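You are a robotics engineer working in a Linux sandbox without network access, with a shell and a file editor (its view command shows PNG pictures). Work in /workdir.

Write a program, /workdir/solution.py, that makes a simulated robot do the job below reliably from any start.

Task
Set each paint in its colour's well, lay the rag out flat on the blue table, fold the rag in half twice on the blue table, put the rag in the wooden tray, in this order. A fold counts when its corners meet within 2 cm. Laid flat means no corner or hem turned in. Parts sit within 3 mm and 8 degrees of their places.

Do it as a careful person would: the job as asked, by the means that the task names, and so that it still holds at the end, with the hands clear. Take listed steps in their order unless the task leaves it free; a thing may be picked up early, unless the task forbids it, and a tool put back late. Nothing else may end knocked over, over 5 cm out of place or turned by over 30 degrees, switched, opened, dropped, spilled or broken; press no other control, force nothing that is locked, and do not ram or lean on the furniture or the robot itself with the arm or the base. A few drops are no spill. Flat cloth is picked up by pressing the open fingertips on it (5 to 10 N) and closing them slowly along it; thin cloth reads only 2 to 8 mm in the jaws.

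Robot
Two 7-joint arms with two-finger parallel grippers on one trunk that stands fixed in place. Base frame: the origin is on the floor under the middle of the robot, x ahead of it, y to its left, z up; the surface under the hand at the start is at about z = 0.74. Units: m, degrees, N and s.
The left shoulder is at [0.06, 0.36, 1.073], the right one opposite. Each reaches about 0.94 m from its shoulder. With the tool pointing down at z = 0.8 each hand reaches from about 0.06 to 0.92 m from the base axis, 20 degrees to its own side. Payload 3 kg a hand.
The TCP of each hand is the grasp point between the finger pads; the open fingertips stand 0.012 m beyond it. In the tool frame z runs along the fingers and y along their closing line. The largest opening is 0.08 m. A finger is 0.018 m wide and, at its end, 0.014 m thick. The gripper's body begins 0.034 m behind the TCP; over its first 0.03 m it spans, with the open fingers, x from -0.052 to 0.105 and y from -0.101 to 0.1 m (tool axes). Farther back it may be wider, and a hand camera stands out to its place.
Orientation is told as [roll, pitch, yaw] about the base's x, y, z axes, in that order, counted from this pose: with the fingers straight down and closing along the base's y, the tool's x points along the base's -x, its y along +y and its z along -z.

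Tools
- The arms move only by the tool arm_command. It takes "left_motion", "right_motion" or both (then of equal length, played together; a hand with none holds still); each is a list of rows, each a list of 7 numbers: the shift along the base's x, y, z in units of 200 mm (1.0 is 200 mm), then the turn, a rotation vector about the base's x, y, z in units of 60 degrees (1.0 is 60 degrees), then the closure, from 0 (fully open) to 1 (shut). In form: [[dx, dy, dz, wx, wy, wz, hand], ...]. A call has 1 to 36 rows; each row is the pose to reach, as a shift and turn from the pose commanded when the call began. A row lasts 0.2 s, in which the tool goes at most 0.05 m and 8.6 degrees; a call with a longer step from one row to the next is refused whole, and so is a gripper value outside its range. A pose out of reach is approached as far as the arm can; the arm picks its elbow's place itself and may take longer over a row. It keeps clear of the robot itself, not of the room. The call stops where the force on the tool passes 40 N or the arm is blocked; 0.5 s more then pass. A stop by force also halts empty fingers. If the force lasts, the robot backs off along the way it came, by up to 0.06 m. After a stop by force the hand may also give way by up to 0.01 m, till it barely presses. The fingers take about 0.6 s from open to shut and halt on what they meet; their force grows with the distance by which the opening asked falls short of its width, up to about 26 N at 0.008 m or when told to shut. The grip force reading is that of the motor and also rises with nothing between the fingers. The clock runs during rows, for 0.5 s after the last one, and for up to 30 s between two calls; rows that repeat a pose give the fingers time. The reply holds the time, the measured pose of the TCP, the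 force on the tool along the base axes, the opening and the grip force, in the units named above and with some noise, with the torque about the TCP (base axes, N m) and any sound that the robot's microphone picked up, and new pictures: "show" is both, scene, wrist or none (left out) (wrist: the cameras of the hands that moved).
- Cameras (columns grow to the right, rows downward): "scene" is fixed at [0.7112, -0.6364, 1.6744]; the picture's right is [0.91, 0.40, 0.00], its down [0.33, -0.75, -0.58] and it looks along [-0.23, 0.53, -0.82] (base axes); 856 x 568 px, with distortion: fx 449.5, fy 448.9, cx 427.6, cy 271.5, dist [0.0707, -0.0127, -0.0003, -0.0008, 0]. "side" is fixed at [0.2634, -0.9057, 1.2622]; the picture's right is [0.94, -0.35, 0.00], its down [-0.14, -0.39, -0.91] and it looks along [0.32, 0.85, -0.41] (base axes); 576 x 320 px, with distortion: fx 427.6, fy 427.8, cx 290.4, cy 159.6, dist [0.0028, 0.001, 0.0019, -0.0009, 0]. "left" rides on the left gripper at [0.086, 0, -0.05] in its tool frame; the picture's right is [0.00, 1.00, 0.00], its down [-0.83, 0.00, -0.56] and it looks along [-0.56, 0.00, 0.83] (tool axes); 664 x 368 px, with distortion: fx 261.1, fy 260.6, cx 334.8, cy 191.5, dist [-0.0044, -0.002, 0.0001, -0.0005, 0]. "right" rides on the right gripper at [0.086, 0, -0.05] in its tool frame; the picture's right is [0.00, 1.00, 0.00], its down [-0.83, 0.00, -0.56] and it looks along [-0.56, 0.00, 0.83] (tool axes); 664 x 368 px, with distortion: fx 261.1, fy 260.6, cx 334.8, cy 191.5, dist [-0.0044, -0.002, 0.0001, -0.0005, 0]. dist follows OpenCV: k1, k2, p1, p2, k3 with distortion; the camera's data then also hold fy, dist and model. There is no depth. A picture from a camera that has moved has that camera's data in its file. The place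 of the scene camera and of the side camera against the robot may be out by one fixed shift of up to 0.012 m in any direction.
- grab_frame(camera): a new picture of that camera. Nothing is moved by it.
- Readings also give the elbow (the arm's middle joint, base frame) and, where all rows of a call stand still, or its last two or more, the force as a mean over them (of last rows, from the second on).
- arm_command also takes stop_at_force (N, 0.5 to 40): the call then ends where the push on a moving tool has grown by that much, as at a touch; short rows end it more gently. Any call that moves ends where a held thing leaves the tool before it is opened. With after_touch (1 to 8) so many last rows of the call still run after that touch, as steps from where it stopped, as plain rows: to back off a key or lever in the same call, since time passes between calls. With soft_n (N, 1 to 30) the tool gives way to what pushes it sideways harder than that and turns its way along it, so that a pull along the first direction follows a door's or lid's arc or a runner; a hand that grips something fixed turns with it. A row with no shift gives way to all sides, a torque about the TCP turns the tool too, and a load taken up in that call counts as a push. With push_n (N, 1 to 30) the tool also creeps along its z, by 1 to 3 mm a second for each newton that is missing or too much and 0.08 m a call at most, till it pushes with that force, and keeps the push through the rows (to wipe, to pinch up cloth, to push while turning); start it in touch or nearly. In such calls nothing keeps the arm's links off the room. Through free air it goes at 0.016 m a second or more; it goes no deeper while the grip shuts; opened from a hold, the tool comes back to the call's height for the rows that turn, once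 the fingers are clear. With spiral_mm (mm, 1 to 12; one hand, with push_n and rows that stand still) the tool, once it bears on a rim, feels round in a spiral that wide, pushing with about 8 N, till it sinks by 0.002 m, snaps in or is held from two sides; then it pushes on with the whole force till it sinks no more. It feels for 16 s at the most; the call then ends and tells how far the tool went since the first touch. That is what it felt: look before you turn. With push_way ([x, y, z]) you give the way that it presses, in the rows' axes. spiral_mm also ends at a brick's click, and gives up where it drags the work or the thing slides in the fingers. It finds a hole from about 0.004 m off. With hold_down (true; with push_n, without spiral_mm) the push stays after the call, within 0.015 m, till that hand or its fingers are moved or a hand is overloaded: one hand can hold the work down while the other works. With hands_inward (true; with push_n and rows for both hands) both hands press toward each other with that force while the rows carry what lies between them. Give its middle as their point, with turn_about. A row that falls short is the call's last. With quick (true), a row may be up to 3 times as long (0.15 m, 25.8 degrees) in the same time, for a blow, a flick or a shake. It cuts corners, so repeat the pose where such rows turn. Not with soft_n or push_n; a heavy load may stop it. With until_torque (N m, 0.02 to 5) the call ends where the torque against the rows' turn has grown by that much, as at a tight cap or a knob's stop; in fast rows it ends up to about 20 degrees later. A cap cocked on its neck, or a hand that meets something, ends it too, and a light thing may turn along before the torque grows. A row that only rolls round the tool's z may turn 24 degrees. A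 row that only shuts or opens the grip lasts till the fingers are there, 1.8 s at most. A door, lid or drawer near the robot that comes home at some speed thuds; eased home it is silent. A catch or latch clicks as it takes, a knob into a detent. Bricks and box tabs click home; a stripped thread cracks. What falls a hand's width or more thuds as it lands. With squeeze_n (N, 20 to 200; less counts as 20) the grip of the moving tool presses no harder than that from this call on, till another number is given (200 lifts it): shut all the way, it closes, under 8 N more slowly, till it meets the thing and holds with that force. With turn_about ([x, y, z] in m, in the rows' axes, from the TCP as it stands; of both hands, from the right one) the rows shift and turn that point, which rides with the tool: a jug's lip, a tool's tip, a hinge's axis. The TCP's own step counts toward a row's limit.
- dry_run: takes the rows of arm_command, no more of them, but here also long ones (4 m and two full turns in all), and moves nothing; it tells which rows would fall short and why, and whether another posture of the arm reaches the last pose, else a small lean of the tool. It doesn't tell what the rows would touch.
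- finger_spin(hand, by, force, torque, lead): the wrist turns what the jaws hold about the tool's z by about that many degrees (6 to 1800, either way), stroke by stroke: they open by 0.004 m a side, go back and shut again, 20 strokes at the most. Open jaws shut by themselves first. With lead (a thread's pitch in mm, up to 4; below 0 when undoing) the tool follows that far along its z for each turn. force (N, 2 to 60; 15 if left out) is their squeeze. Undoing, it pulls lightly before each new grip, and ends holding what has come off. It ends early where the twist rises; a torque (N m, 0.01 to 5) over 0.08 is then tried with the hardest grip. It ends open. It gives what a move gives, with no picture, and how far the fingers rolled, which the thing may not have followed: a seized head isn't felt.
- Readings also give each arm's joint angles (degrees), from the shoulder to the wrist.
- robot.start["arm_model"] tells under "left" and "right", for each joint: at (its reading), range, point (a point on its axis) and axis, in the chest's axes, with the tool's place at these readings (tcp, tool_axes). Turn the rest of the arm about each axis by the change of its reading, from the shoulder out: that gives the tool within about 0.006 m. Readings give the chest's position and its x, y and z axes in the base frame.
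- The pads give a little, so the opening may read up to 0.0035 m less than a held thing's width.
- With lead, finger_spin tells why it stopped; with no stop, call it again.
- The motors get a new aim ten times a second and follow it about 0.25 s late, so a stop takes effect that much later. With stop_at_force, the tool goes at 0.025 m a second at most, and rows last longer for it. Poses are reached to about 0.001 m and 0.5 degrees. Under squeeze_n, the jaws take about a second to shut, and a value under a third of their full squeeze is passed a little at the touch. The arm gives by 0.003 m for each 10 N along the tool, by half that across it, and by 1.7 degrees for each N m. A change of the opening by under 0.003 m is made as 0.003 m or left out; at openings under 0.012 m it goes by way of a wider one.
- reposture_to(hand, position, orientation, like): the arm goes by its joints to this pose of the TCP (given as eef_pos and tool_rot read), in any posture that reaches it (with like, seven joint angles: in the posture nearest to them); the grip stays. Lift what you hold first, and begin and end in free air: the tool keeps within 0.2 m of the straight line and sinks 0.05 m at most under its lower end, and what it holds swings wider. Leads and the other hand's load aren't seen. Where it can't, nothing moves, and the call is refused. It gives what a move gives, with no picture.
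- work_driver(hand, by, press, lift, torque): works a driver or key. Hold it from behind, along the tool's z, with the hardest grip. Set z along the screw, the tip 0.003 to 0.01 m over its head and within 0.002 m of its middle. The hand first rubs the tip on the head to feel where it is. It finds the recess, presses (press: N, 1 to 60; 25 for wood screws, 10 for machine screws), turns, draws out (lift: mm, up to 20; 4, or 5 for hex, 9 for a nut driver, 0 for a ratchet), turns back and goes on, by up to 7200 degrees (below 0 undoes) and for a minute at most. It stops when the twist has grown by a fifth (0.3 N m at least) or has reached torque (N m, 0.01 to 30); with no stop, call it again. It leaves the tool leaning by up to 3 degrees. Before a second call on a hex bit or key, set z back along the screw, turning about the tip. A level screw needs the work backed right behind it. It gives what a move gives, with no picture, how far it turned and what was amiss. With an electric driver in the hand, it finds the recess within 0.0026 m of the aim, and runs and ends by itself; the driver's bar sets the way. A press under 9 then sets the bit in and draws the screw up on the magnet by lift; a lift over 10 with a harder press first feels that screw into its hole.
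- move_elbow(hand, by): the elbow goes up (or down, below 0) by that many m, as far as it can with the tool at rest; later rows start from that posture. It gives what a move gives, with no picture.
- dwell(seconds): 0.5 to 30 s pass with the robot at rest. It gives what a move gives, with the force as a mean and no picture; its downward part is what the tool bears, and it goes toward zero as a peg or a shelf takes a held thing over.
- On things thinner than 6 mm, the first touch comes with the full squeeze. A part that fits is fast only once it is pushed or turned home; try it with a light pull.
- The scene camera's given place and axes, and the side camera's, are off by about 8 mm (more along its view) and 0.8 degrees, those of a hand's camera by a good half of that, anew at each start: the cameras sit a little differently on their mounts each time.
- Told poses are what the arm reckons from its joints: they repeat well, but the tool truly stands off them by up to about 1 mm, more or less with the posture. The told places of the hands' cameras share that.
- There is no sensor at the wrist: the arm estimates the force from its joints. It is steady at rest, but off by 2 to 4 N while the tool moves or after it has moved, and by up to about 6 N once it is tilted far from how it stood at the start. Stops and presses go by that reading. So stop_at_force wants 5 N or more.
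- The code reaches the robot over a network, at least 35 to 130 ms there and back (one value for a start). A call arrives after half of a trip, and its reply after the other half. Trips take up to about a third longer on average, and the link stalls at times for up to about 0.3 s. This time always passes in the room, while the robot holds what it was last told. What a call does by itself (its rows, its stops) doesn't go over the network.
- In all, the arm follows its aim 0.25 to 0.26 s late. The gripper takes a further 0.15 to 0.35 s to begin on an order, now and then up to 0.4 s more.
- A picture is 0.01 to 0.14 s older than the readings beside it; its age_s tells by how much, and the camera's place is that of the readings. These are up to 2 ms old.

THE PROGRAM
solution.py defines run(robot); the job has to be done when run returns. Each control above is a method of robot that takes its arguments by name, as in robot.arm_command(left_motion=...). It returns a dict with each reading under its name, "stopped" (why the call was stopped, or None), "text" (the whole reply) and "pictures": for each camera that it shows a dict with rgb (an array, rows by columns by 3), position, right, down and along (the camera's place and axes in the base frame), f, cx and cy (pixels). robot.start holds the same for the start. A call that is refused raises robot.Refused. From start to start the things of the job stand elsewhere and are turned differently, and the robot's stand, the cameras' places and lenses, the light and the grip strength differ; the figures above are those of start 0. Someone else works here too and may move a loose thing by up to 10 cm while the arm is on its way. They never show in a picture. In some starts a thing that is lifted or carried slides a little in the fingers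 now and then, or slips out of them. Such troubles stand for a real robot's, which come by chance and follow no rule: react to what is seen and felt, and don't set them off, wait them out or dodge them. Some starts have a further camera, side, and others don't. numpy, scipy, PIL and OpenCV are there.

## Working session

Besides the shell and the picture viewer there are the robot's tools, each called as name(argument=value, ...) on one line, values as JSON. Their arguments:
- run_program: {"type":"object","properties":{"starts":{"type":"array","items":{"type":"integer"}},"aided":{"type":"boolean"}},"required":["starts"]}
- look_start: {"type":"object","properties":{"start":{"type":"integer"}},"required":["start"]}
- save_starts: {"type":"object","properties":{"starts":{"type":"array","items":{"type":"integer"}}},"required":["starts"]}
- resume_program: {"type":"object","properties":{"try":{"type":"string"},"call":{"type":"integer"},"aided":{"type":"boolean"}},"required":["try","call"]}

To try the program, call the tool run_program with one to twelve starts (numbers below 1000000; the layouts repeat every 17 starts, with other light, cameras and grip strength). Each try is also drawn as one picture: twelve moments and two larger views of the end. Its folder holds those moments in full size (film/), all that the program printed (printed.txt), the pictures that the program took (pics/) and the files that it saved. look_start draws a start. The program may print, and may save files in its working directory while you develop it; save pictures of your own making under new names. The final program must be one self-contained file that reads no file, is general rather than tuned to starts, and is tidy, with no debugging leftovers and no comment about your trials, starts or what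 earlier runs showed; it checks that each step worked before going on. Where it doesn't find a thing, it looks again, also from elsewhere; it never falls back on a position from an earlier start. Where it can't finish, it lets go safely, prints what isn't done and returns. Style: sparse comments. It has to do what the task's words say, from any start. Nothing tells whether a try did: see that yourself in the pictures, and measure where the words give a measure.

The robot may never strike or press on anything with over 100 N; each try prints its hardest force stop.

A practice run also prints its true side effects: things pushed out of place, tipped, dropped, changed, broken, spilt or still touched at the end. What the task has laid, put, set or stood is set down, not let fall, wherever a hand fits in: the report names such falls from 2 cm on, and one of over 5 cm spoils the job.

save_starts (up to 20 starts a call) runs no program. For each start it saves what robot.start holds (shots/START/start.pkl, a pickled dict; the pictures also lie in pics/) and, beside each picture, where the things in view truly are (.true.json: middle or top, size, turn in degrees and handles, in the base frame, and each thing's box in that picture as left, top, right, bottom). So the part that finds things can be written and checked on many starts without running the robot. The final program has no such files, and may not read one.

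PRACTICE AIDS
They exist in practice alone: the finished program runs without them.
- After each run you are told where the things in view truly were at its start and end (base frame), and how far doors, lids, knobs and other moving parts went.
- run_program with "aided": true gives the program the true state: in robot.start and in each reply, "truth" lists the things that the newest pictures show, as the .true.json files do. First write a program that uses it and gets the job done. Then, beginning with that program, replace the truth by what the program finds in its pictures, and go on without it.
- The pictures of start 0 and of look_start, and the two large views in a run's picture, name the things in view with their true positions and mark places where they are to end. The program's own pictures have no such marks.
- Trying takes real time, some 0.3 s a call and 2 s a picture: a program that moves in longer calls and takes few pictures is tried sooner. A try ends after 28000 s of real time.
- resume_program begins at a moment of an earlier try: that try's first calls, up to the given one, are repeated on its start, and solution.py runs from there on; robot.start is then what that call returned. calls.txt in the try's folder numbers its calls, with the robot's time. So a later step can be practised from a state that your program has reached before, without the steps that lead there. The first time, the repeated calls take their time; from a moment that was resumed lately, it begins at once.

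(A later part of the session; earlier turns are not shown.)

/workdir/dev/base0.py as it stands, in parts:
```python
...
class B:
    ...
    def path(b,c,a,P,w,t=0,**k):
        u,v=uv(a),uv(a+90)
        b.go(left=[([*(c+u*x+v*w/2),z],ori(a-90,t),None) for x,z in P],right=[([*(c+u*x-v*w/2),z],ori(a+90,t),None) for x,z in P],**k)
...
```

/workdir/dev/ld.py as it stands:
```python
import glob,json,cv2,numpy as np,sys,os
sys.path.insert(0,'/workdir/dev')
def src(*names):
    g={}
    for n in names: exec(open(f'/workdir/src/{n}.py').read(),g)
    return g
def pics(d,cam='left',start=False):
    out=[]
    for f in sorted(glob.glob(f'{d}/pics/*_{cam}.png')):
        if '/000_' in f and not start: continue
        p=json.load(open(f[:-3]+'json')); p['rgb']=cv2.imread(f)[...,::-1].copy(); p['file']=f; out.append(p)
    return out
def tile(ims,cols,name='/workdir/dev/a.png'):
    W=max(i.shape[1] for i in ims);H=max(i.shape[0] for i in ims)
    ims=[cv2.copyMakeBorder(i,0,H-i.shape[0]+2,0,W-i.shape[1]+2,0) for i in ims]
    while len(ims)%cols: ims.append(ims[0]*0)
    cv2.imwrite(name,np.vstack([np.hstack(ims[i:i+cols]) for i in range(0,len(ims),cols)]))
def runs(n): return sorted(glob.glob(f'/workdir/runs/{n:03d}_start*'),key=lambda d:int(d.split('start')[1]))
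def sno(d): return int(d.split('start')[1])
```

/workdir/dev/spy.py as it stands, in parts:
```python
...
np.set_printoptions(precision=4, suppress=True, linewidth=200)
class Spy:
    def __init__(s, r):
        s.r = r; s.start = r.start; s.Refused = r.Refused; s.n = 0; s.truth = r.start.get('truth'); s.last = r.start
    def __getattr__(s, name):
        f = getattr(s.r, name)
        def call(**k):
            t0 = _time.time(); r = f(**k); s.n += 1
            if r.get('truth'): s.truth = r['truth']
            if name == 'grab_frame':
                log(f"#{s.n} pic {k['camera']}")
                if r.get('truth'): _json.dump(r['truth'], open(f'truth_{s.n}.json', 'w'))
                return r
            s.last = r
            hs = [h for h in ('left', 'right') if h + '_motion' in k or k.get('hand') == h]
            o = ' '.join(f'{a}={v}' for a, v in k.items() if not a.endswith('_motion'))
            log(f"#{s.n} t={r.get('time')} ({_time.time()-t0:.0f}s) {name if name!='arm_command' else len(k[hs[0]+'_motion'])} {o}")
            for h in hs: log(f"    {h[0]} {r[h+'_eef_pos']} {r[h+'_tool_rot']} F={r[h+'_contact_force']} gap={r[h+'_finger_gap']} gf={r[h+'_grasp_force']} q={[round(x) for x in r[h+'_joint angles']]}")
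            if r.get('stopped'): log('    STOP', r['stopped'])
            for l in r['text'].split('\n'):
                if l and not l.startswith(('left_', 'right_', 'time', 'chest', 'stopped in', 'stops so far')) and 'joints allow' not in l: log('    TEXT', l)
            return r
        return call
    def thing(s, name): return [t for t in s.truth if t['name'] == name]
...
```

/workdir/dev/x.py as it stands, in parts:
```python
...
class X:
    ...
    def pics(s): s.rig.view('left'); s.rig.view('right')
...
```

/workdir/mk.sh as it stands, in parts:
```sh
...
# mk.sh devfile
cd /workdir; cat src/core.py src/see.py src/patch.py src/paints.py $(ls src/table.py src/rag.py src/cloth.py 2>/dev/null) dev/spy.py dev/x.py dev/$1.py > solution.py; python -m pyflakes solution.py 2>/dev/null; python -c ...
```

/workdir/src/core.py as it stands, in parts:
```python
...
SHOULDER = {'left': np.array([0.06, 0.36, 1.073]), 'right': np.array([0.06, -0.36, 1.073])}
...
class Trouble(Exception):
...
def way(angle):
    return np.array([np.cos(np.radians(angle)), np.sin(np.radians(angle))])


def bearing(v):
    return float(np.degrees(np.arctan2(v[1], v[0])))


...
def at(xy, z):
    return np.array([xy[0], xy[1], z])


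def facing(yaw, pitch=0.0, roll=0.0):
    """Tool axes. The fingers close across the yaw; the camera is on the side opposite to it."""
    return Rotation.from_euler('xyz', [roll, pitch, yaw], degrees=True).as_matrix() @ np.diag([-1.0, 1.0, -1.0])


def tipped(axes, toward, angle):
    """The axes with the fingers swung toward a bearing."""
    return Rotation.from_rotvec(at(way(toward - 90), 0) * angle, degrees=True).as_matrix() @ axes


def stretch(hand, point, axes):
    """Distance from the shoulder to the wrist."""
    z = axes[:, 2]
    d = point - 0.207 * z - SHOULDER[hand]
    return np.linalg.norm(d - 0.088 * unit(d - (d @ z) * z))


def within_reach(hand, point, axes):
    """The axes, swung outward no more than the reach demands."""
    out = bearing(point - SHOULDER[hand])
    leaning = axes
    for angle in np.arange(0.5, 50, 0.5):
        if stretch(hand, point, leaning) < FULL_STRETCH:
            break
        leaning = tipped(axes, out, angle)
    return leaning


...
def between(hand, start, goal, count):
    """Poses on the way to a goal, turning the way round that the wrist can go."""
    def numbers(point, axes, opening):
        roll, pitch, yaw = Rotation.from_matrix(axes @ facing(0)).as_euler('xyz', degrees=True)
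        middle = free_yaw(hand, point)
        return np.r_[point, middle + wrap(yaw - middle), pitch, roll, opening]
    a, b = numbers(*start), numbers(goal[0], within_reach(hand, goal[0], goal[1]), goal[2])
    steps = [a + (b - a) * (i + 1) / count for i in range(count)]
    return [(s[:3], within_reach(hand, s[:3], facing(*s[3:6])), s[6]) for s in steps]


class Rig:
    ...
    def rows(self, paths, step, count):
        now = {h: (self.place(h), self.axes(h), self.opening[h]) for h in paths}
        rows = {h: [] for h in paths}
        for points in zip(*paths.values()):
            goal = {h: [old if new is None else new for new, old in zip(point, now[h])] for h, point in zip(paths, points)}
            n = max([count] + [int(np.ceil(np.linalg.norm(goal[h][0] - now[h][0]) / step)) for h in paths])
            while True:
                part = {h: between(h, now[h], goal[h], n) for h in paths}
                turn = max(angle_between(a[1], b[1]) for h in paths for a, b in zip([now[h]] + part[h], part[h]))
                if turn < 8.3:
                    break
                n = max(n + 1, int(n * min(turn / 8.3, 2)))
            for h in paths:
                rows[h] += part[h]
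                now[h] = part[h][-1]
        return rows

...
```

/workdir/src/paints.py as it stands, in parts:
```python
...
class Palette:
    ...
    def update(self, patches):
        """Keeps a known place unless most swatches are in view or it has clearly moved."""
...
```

```bash
cd /workdir && tail -n 8 runs/035_start10/log.txt | cut -c1-200; cat > dev/t6.py <<'EOF'
from ld import *
g=src('core'); globals().update(g)
th=70; e=np.array([0.535,-0.07]); c=e+0.36*way(th)
for h,k in (('left',1),('right',-1)):
    p=at(c+k*way(th+90)*0.139,1.09); ax=facing(th-k*90)
    print(h,p,np.linalg.norm(p-SHOULDER[h]),[round(stretch(h,p,tipped(ax,bearing(p-SHOULDER[h]),a)),3) for a in range(0,60,5)])
EOF
python dev/t6.py
```

```text
#32 t=51.0 (9s) 6 push_n=7
    l [0.4456, 0.1864, 0.7565] [0.5, -0.2, -9.2] F=[-1.8, 2.3, 8.7] gap=0.0128 gf=1.0 q=[11, 24, 8, 148, -24, 9, 34]
    r [0.7063, 0.1428, 0.7563] [-8.2, 7.9, 169.9] F=[0.4, -2.6, 6.7] gap=0.0131 gf=0.7 q=[29, 75, 18, 50, -22, 47, -124]
#33 t=52.7 (6s) 3 push_n=7 squeeze_n=40
    l [0.4457, 0.1859, 0.7568] [0.2, 0.0, -9.2] F=[0.4, 2.2, 5.8] gap=0.0 gf=15.7 q=[10, 24, 9, 148, -24, 10, 33]
    r [0.7065, 0.1431, 0.7555] [-8.5, 8.1, 169.9] F=[-0.4, -1.8, 6.9] gap=0.0 gf=15.3 q=[29, 75, 18, 50, -22, 46, -124]
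#34 pic left
#35 pic right
left [0.52750998 0.31583014 1.09      ] 0.46989951597563057 [np.float64(0.442), np.float64(0.423), np.float64(0.403), np.float64(0.384), np.float64(0.364), np.float64(0.346), np.float64(0.327), np.float64(0.31), np.float64(0.294), np.float64(0.28), np.float64(0.268), np.float64(0.258)]
right [0.78874453 0.22074854 1.09      ] 0.9320013169826212 [np.float64(0.873), np.float64(0.854), np.float64(0.835), np.float64(0.817), np.float64(0.799), np.float64(0.783), np.float64(0.767), np.float64(0.753), np.float64(0.741), np.float64(0.73), np.float64(0.721), np.float64(0.715)]
```

```bash
cd /workdir && python - <<'EOF'
import sys; sys.path.insert(0,'/workdir')
from dev.ld import *
import os
print(os.listdir('runs/035_start10/pics'))
ims=[]
for d in ('runs/035_start10',):
    for c in ('left','right'):
        ims+=[p['rgb'][...,::-1] for p in pics(d,c)[-2:]]
tile(ims,2)
s=open('src/core.py').read()
s=s.replace('''            while True:
                part''','''            for _ in range(8):
                part''').replace("numbers(goal[0], within_reach(hand, goal[0], goal[1]), goal[2])","numbers(*goal)").replace("np.arange(0.5, 50, 0.5)","np.arange(0.5, 45, 0.5)")
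open('src/core.py','w').write(s)
s=open('dev/spy.py').read()
s=s.replace("t0 = _time.time(); r = f(**k)","t0 = _time.time()\n            if t0 - _T0 > LIMIT: raise SystemError('time')\n            r = f(**k)").replace("class Spy:","_T0 = _time.time(); LIMIT = 1800\nclass Spy:")
open('dev/spy.py','w').write(s)
EOF
sed -n '/#18/,/#30/p' runs/035_start10/log.txt | cut -c1-150
```

```text
['001_scene.png', '014_left.png', '007_left.json', '043_right.json', '000_scene.png', '000_left.json', '000_left.png', '038_right.png', '017_left.json', '027_scene.png', '000_scene.json', '004_left.json', '004_left.png', '027_scene.json', '037_left.json', '012_left.png', '000_right.png', '017_left.png', '042_left.png', '009_left.json', '007_left.png', '037_left.png', '014_left.json', '042_left.json', '043_right.png', '009_left.png', '000_side.json', '012_left.json', '038_right.json', '001_scene.json', '000_right.json', '000_side.png']
#18 t=29.1 (2s) 3 squeeze_n=60
    r [0.6435, -0.1627, 0.766] [0.0, 0.0, 3.7] F=[-1.1, -1.1, 2.9] gap=0.0048 gf=20.0 q=[22, 40, -3, 110, 3, 30, 13]
#19 t=32.5 (4s) 13 
    r [0.5549, -0.4362, 0.7671] [-0.1, -0.1, 0.1] F=[1.0, 1.2, -0.8] gap=0.0048 gf=20.1 q=[-3, 28, -5, 135, 7, 18, -14]
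#20 t=34.0 (2s) 2 
    r [0.5555, -0.4352, 0.7673] [-0.1, -0.1, 0.1] F=[-0.5, 0.1, 0.0] gap=0.0349 gf=0.0 q=[-3, 28, -5, 135, 7, 18, -14]
#21 t=35.2 (1s) 2 
    r [0.5552, -0.4358, 0.8472] [-0.1, -0.2, 0.1] F=[1.2, 0.7, -0.2] gap=0.0349 gf=0.1 q=[-1, 15, -7, 137, 4, 27, -12]
#22 pic scene
#23 t=40.9 (4s) 22 
    l [0.3743, 0.1978, 0.8796] [0.1, 0.1, -9.2] F=[-0.5, 0.4, 0.5] gap=0.0429 gf=0.0 q=[6, -11, 23, 164, 10, 26, 11]
    r [0.7747, 0.1312, 0.8801] [-17.5, 17.7, 167.8] F=[0.0, 0.2, 0.7] gap=0.0438 gf=0.2 q=[21, 68, 27, 51, -34, 42, -123]
#24 t=41.8 (1s) move_elbow hand=left by=0.2
    l [0.3743, 0.1978, 0.8796] [0.1, 0.1, -9.2] F=[-0.4, 0.5, 0.5] gap=0.0429 gf=0.1 q=[6, -11, 23, 164, 10, 26, 11]
    TEXT left hand out of reach, approached as far as the arm can: row 1
#25 t=42.8 (1s) move_elbow hand=right by=0.2
    r [0.7745, 0.1314, 0.88] [-17.6, 17.6, 167.8] F=[0.7, 0.0, 0.5] gap=0.0438 gf=0.1 q=[25, 66, 18, 51, -23, 40, -127]
    TEXT right hand out of reach, approached as far as the arm can: row 1
#26 t=44.4 (2s) 5 
    l [0.4441, 0.1858, 0.7724] [0.1, 0.0, -9.3] F=[0.3, -0.6, -0.7] gap=0.0429 gf=0.1 q=[8, 21, 12, 149, -22, 11, 32]
    r [0.7051, 0.1421, 0.772] [-7.7, 7.1, 170.3] F=[1.5, -0.5, 0.0] gap=0.0438 gf=0.1 q=[28, 73, 18, 51, -22, 48, -125]
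#27 t=46.0 (4s) 1 stop_at_force=6
    l [0.4449, 0.1861, 0.7569] [0.2, -0.1, -9.2] F=[0.0, -0.3, 2.9] gap=0.0432 gf=0.3 q=[10, 23, 9, 148, -24, 10, 33]
    STOP stopped in row 1 (left hand): the force on the tool changed by as much as was asked; the commanded pose now lies on the row's line, as far al
#28 t=47.5 (5s) 1 stop_at_force=6
    r [0.7049, 0.1432, 0.7589] [-8.3, 7.9, 170.2] F=[0.8, 0.1, 0.9] gap=0.0438 gf=0.1 q=[29, 74, 18, 51, -22, 46, -125]
    STOP stopped in row 1 (right hand): the force on the tool changed by as much as was asked; the commanded pose now lies on the row's line, as far a
#29 t=48.5 (3s) 2 push_n=7
    l [0.445, 0.1861, 0.7564] [0.3, -0.1, -9.2] F=[0.0, 0.7, 6.6] gap=0.0432 gf=0.4 q=[10, 24, 9, 148, -24, 9, 33]
    r [0.7054, 0.143, 0.7585] [-8.3, 7.9, 170.2] F=[-0.4, -0.5, 5.0] gap=0.0442 gf=0.4 q=[29, 74, 18, 50, -22, 46, -125]
#30 pic left
```

View /workdir/dev/a.png

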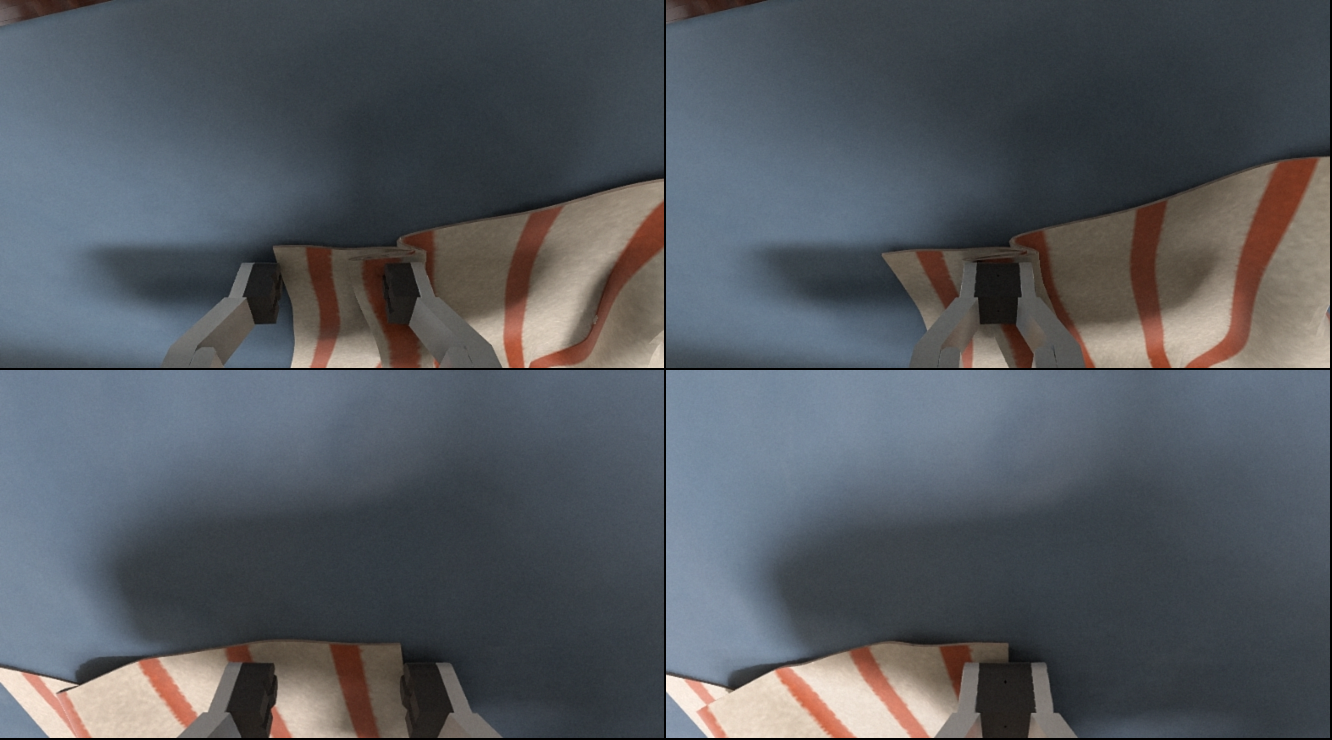

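```bash
cd /workdir && ls && cat mk.sh && wc -l src/*.py dev/*.py
```

```text
dev
mk.sh
pics
runs
shots
solution.py
src
start0
#!/bin/bash
# mk.sh devfile
cd /workdir; cat src/core.py src/see.py src/patch.py src/paints.py $(ls src/table.py src/rag.py src/cloth.py 2>/dev/null) dev/spy.py dev/x.py dev/$1.py > solution.py; python -m pyflakes solution.py 2>/dev/null; python -c "import ast;ast.parse(open('/workdir/solution.py').read())"
  188 src/core.py
  222 src/paints.py
   67 src/patch.py
   56 src/see.py
  211 dev/base0.py
   15 dev/c1.py
    9 dev/crop.py
   25 dev/e1.py
   12 dev/e10.py
   44 dev/e11.py
   45 dev/e12.py
   11 dev/e13.py
   15 dev/e14.py
   17 dev/e15.py
   15 dev/e16.py
   22 dev/e17.py
   10 dev/e18.py
   24 dev/e19.py
   29 dev/e2.py
   21 dev/e20.py
   19 dev/e21.py
   12 dev/e22.py
   13 dev/e23.py
   11 dev/e24.py
   16 dev/e25.py
    2 dev/e26.py
    2 dev/e27.py
   37 dev/e3.py
   23 dev/e4.py
   39 dev/e5.py
   42 dev/e6.py
   24 dev/e6a.py
   31 dev/e7.py
   19 dev/e8.py
   14 dev/e9.py
   48 dev/lay.py
   19 dev/ld.py
   19 dev/m1.py
   13 dev/mont.py
    8 dev/p1.py
   20 dev/q1.py
   11 dev/rect.py
   36 dev/spy.py
   17 dev/t1.py
   37 dev/t2.py
   16 dev/t3.py
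   13 dev/t4.py
    5 dev/t5.py
    6 dev/t6.py
   87 dev/x.py
 1717 total
```

```bash
cd /workdir && cat src/core.py src/see.py
```

```text
"""Sets the paints in their wells, lays the rag flat, folds it twice and puts it in the wooden tray."""
import itertools

import cv2
import numpy as np
from scipy.optimize import least_squares
from scipy.spatial.transform import Rotation

cv2.setNumThreads(1)

HANDS = ('left', 'right')
SHOULDER = {'left': np.array([0.06, 0.36, 1.073]), 'right': np.array([0.06, -0.36, 1.073])}
CAMERA_MOUNT = np.array([0.086, 0.0, -0.05])
CAMERA_PITCH = 34.0
SIGHT = np.array([-0.47, 0.0, 0.88])
TABLE_Z = 0.74
OPEN = 0.08
FULL_STRETCH = 0.703


class Trouble(Exception):
    """A step can't be done."""


def way(angle):
    return np.array([np.cos(np.radians(angle)), np.sin(np.radians(angle))])


def bearing(v):
    return float(np.degrees(np.arctan2(v[1], v[0])))


def unit(v):
    return v / max(np.linalg.norm(v), 1e-9)


def wrap(angle, period=360.0):
    return (angle + period / 2) % period - period / 2


def at(xy, z):
    return np.array([xy[0], xy[1], z])


def facing(yaw, pitch=0.0, roll=0.0):
    """Tool axes. The fingers close across the yaw; the camera is on the side opposite to it."""
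    return Rotation.from_euler('xyz', [roll, pitch, yaw], degrees=True).as_matrix() @ np.diag([-1.0, 1.0, -1.0])


def tipped(axes, toward, angle):
    """The axes with the fingers swung toward a bearing."""
    return Rotation.from_rotvec(at(way(toward - 90), 0) * angle, degrees=True).as_matrix() @ axes


def stretch(hand, point, axes):
    """Distance from the shoulder to the wrist."""
    z = axes[:, 2]
    d = point - 0.207 * z - SHOULDER[hand]
    return np.linalg.norm(d - 0.088 * unit(d - (d @ z) * z))


def within_reach(hand, point, axes):
    """The axes, swung outward no more than the reach demands."""
    out = bearing(point - SHOULDER[hand])
    leaning = axes
    for angle in np.arange(0.5, 45, 0.5):
        if stretch(hand, point, leaning) < FULL_STRETCH:
            break
        leaning = tipped(axes, out, angle)
    return leaning


def free_yaw(hand, point):
    """The yaw at the middle of the wrist's range."""
    return bearing(point[:2] - SHOULDER[hand][:2]) + (45 if hand == 'right' else -45)


def yaw_margin(hand, point, yaw):
    """Degrees left to the wrist's stop."""
    return 164 - abs(wrap(yaw - free_yaw(hand, point)))


def angle_between(a, b):
    return np.degrees(np.arccos(np.clip((np.trace(a @ b.T) - 1) / 2, -1, 1)))


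def between(hand, start, goal, count):
    """Poses on the way to a goal, turning the way round that the wrist can go."""
    def numbers(point, axes, opening):
        roll, pitch, yaw = Rotation.from_matrix(axes @ facing(0)).as_euler('xyz', degrees=True)
        middle = free_yaw(hand, point)
        return np.r_[point, middle + wrap(yaw - middle), pitch, roll, opening]
    a, b = numbers(*start), numbers(*goal)
    steps = [a + (b - a) * (i + 1) / count for i in range(count)]
    return [(s[:3], within_reach(hand, s[:3], facing(*s[3:6])), s[6]) for s in steps]


class Rig:
    """The two arms, moved through way points (position, axes, opening); None keeps a value."""

    def __init__(self, robot):
        self.robot = robot
        self.reply = robot.start
        self.opening = {h: OPEN for h in HANDS}
        self.camera_error = {h: np.zeros(6) for h in HANDS}

    def place(self, hand):
        return np.array(self.reply[hand + '_eef_pos'], float)

    def axes(self, hand):
        roll, pitch, yaw = self.reply[hand + '_tool_rot']
        return facing(yaw, pitch, roll)

    def gap(self, hand):
        return self.reply[hand + '_finger_gap']

    def rows(self, paths, step, count):
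        now = {h: (self.place(h), self.axes(h), self.opening[h]) for h in paths}
        rows = {h: [] for h in paths}
        for points in zip(*paths.values()):
            goal = {h: [old if new is None else new for new, old in zip(point, now[h])] for h, point in zip(paths, points)}
            n = max([count] + [int(np.ceil(np.linalg.norm(goal[h][0] - now[h][0]) / step)) for h in paths])
            for _ in range(8):
                part = {h: between(h, now[h], goal[h], n) for h in paths}
                turn = max(angle_between(a[1], b[1]) for h in paths for a, b in zip([now[h]] + part[h], part[h]))
                if turn < 8.3:
                    break
                n = max(n + 1, int(n * min(turn / 8.3, 2)))
            for h in paths:
                rows[h] += part[h]
                now[h] = part[h][-1]
        return rows

    def move(self, step=0.045, count=1, rest=0, **options):
        """Returns whether all rows ran."""
        paths = {h: options.pop(h) for h in HANDS if h in options}
        rows = self.rows({h: p if isinstance(p, list) else [p] for h, p in paths.items()}, step, count)
        rows = {h: r + r[-1:] * rest for h, r in rows.items()}
        total = len(next(iter(rows.values())))
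        size = int(np.ceil(total / np.ceil(total / 36)))
        for first in range(0, total, size):
            motion = {}
            for h in rows:
                p0, a0 = self.place(h), self.axes(h)
                motion[h + '_motion'] = [
                    [*map(float, (p - p0) / 0.2), *map(float, Rotation.from_matrix(a @ a0.T).as_rotvec(degrees=True) / 60),
                     float(np.clip(1 - g / OPEN, 0, 1))] for p, a, g in rows[h][first:first + size]]
                self.opening[h] = rows[h][first:first + size][-1][2]
            self.reply = self.robot.arm_command(**motion, **options)
            if self.reply['stopped'] or 'out of reach' in self.reply['text']:
                return False
        return True

    def shift(self, hands, by, opening=None, **options):
        return self.move(**{h: (self.place(h) + by, None, opening) for h in hands}, **options)

    def grip(self, hands, opening, **options):
        return self.move(**{h: (None, None, opening) for h in hands}, **options)

    def raise_elbow(self, hand):
        try:
            self.reply = self.robot.move_elbow(hand=hand, by=0.2)
        except self.robot.Refused:
            pass

    def view(self, hand):
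        return View(self.robot.grab_frame(camera=hand)['pictures'][hand], self.camera_error[hand])

    def look(self, hand, spot, height, yaw, forward=0.0, opening=OPEN):
        """A picture of a spot on the table; the camera looks down and some degrees forward."""
        for lean in range(45):
            axes = tipped(facing(yaw, CAMERA_PITCH - forward), bearing(spot - SHOULDER[hand][:2]), lean)
            sight = axes @ SIGHT
            point = at(spot, TABLE_Z) + sight * height / sight[2] - axes @ CAMERA_MOUNT
            if stretch(hand, point, axes) < FULL_STRETCH:
                break
        self.travel(hand, point, axes, opening)
        return self.view(hand)

    def travel(self, hand, point, axes, opening=None, over=0.84):
        """To a pose, keeping above a height on the way."""
        here = self.place(hand)
        path = [(point, axes, opening)]
        if here[2] < over - 0.005:
            path.insert(0, (at(here, over), None, None))
        if point[2] < over - 0.005:
            path.insert(-1, (at(point, over), axes, opening))
        return self.move(**{hand: path}, rest=1)


class View:
    """A picture with its camera's geometry; error is the camera's shift and turn on its mount."""

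    def __init__(self, picture, error=np.zeros(6)):
        self.picture = picture
        self.rgb = np.asarray(picture['rgb'])
        told = np.array([picture['right'], picture['down'], picture['along']], float).T
        told = Rotation.from_matrix(told).as_matrix()
        self.origin = np.array(picture['position'], float) + told @ error[:3]
        self.axes = told @ Rotation.from_rotvec(error[3:]).as_matrix()
        self.focal = np.array([picture['f'], picture.get('fy', picture['f'])])
        self.centre = np.array([picture['cx'], picture['cy']])
        self.dist = np.array(picture.get('dist', np.zeros(5)), float)

    def distort(self, q):
        k1, k2, p1, p2, k3 = self.dist[:5]
        x, y = q[..., 0], q[..., 1]
        r = np.minimum(x * x + y * y, 4.0)
        return np.stack([x * k + 2 * p1 * x * y + p2 * (r + 2 * x * x),
                         y * k + p1 * (r + 2 * y * y) + 2 * p2 * x * y], -1)

    def pixel(self, points):
        c = (points - self.origin) @ self.axes
        return self.distort(c[..., :2] / np.maximum(c[..., 2:], 1e-4)) * self.focal + self.centre

    def ray(self, pixels):
        seen = (np.asarray(pixels, float) - self.centre) / self.focal
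        q = seen
        for _ in range(6):
            q = q + seen - self.distort(q)
        return np.concatenate([q, np.ones_like(q[..., :1])], -1) @ self.axes.T

    def ground(self, pixels, z):
        ray = self.ray(pixels)
        return (self.origin + ray * (z - self.origin[2]) / np.minimum(ray[..., 2:], -1e-3))[..., :2]

    def plan(self, grid, z, image=None):
        """The picture as seen from above on a level grid, and where the grid is in view."""
        pixels = self.pixel(np.concatenate([grid, np.full_like(grid[..., :1], z)], -1))
        inside = np.all((pixels >= 0) & (pixels <= np.array(self.rgb.shape[1::-1]) - 1), -1)
        pixels = np.clip(pixels, -10, 5000).astype(np.float32)
        return cv2.remap(self.rgb if image is None else image, pixels, None, cv2.INTER_LINEAR), inside


def make_grid(centre, half, cell, angle=0.0):
    """Points of a square grid; rows run along the angle and columns to its left."""
    a, b = (np.arange(-h, h + cell / 2, cell) for h in np.broadcast_to(half, 2))
    return centre + a[:, None, None] * way(angle) + b[None, :, None] * way(angle + 90)


def hue_saturation(rgb):
    hsv = cv2.cvtColor(np.asarray(rgb, np.float32) / 255, cv2.COLOR_RGB2HSV)
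    return hsv[..., 0], hsv[..., 1], hsv[..., 2]
```

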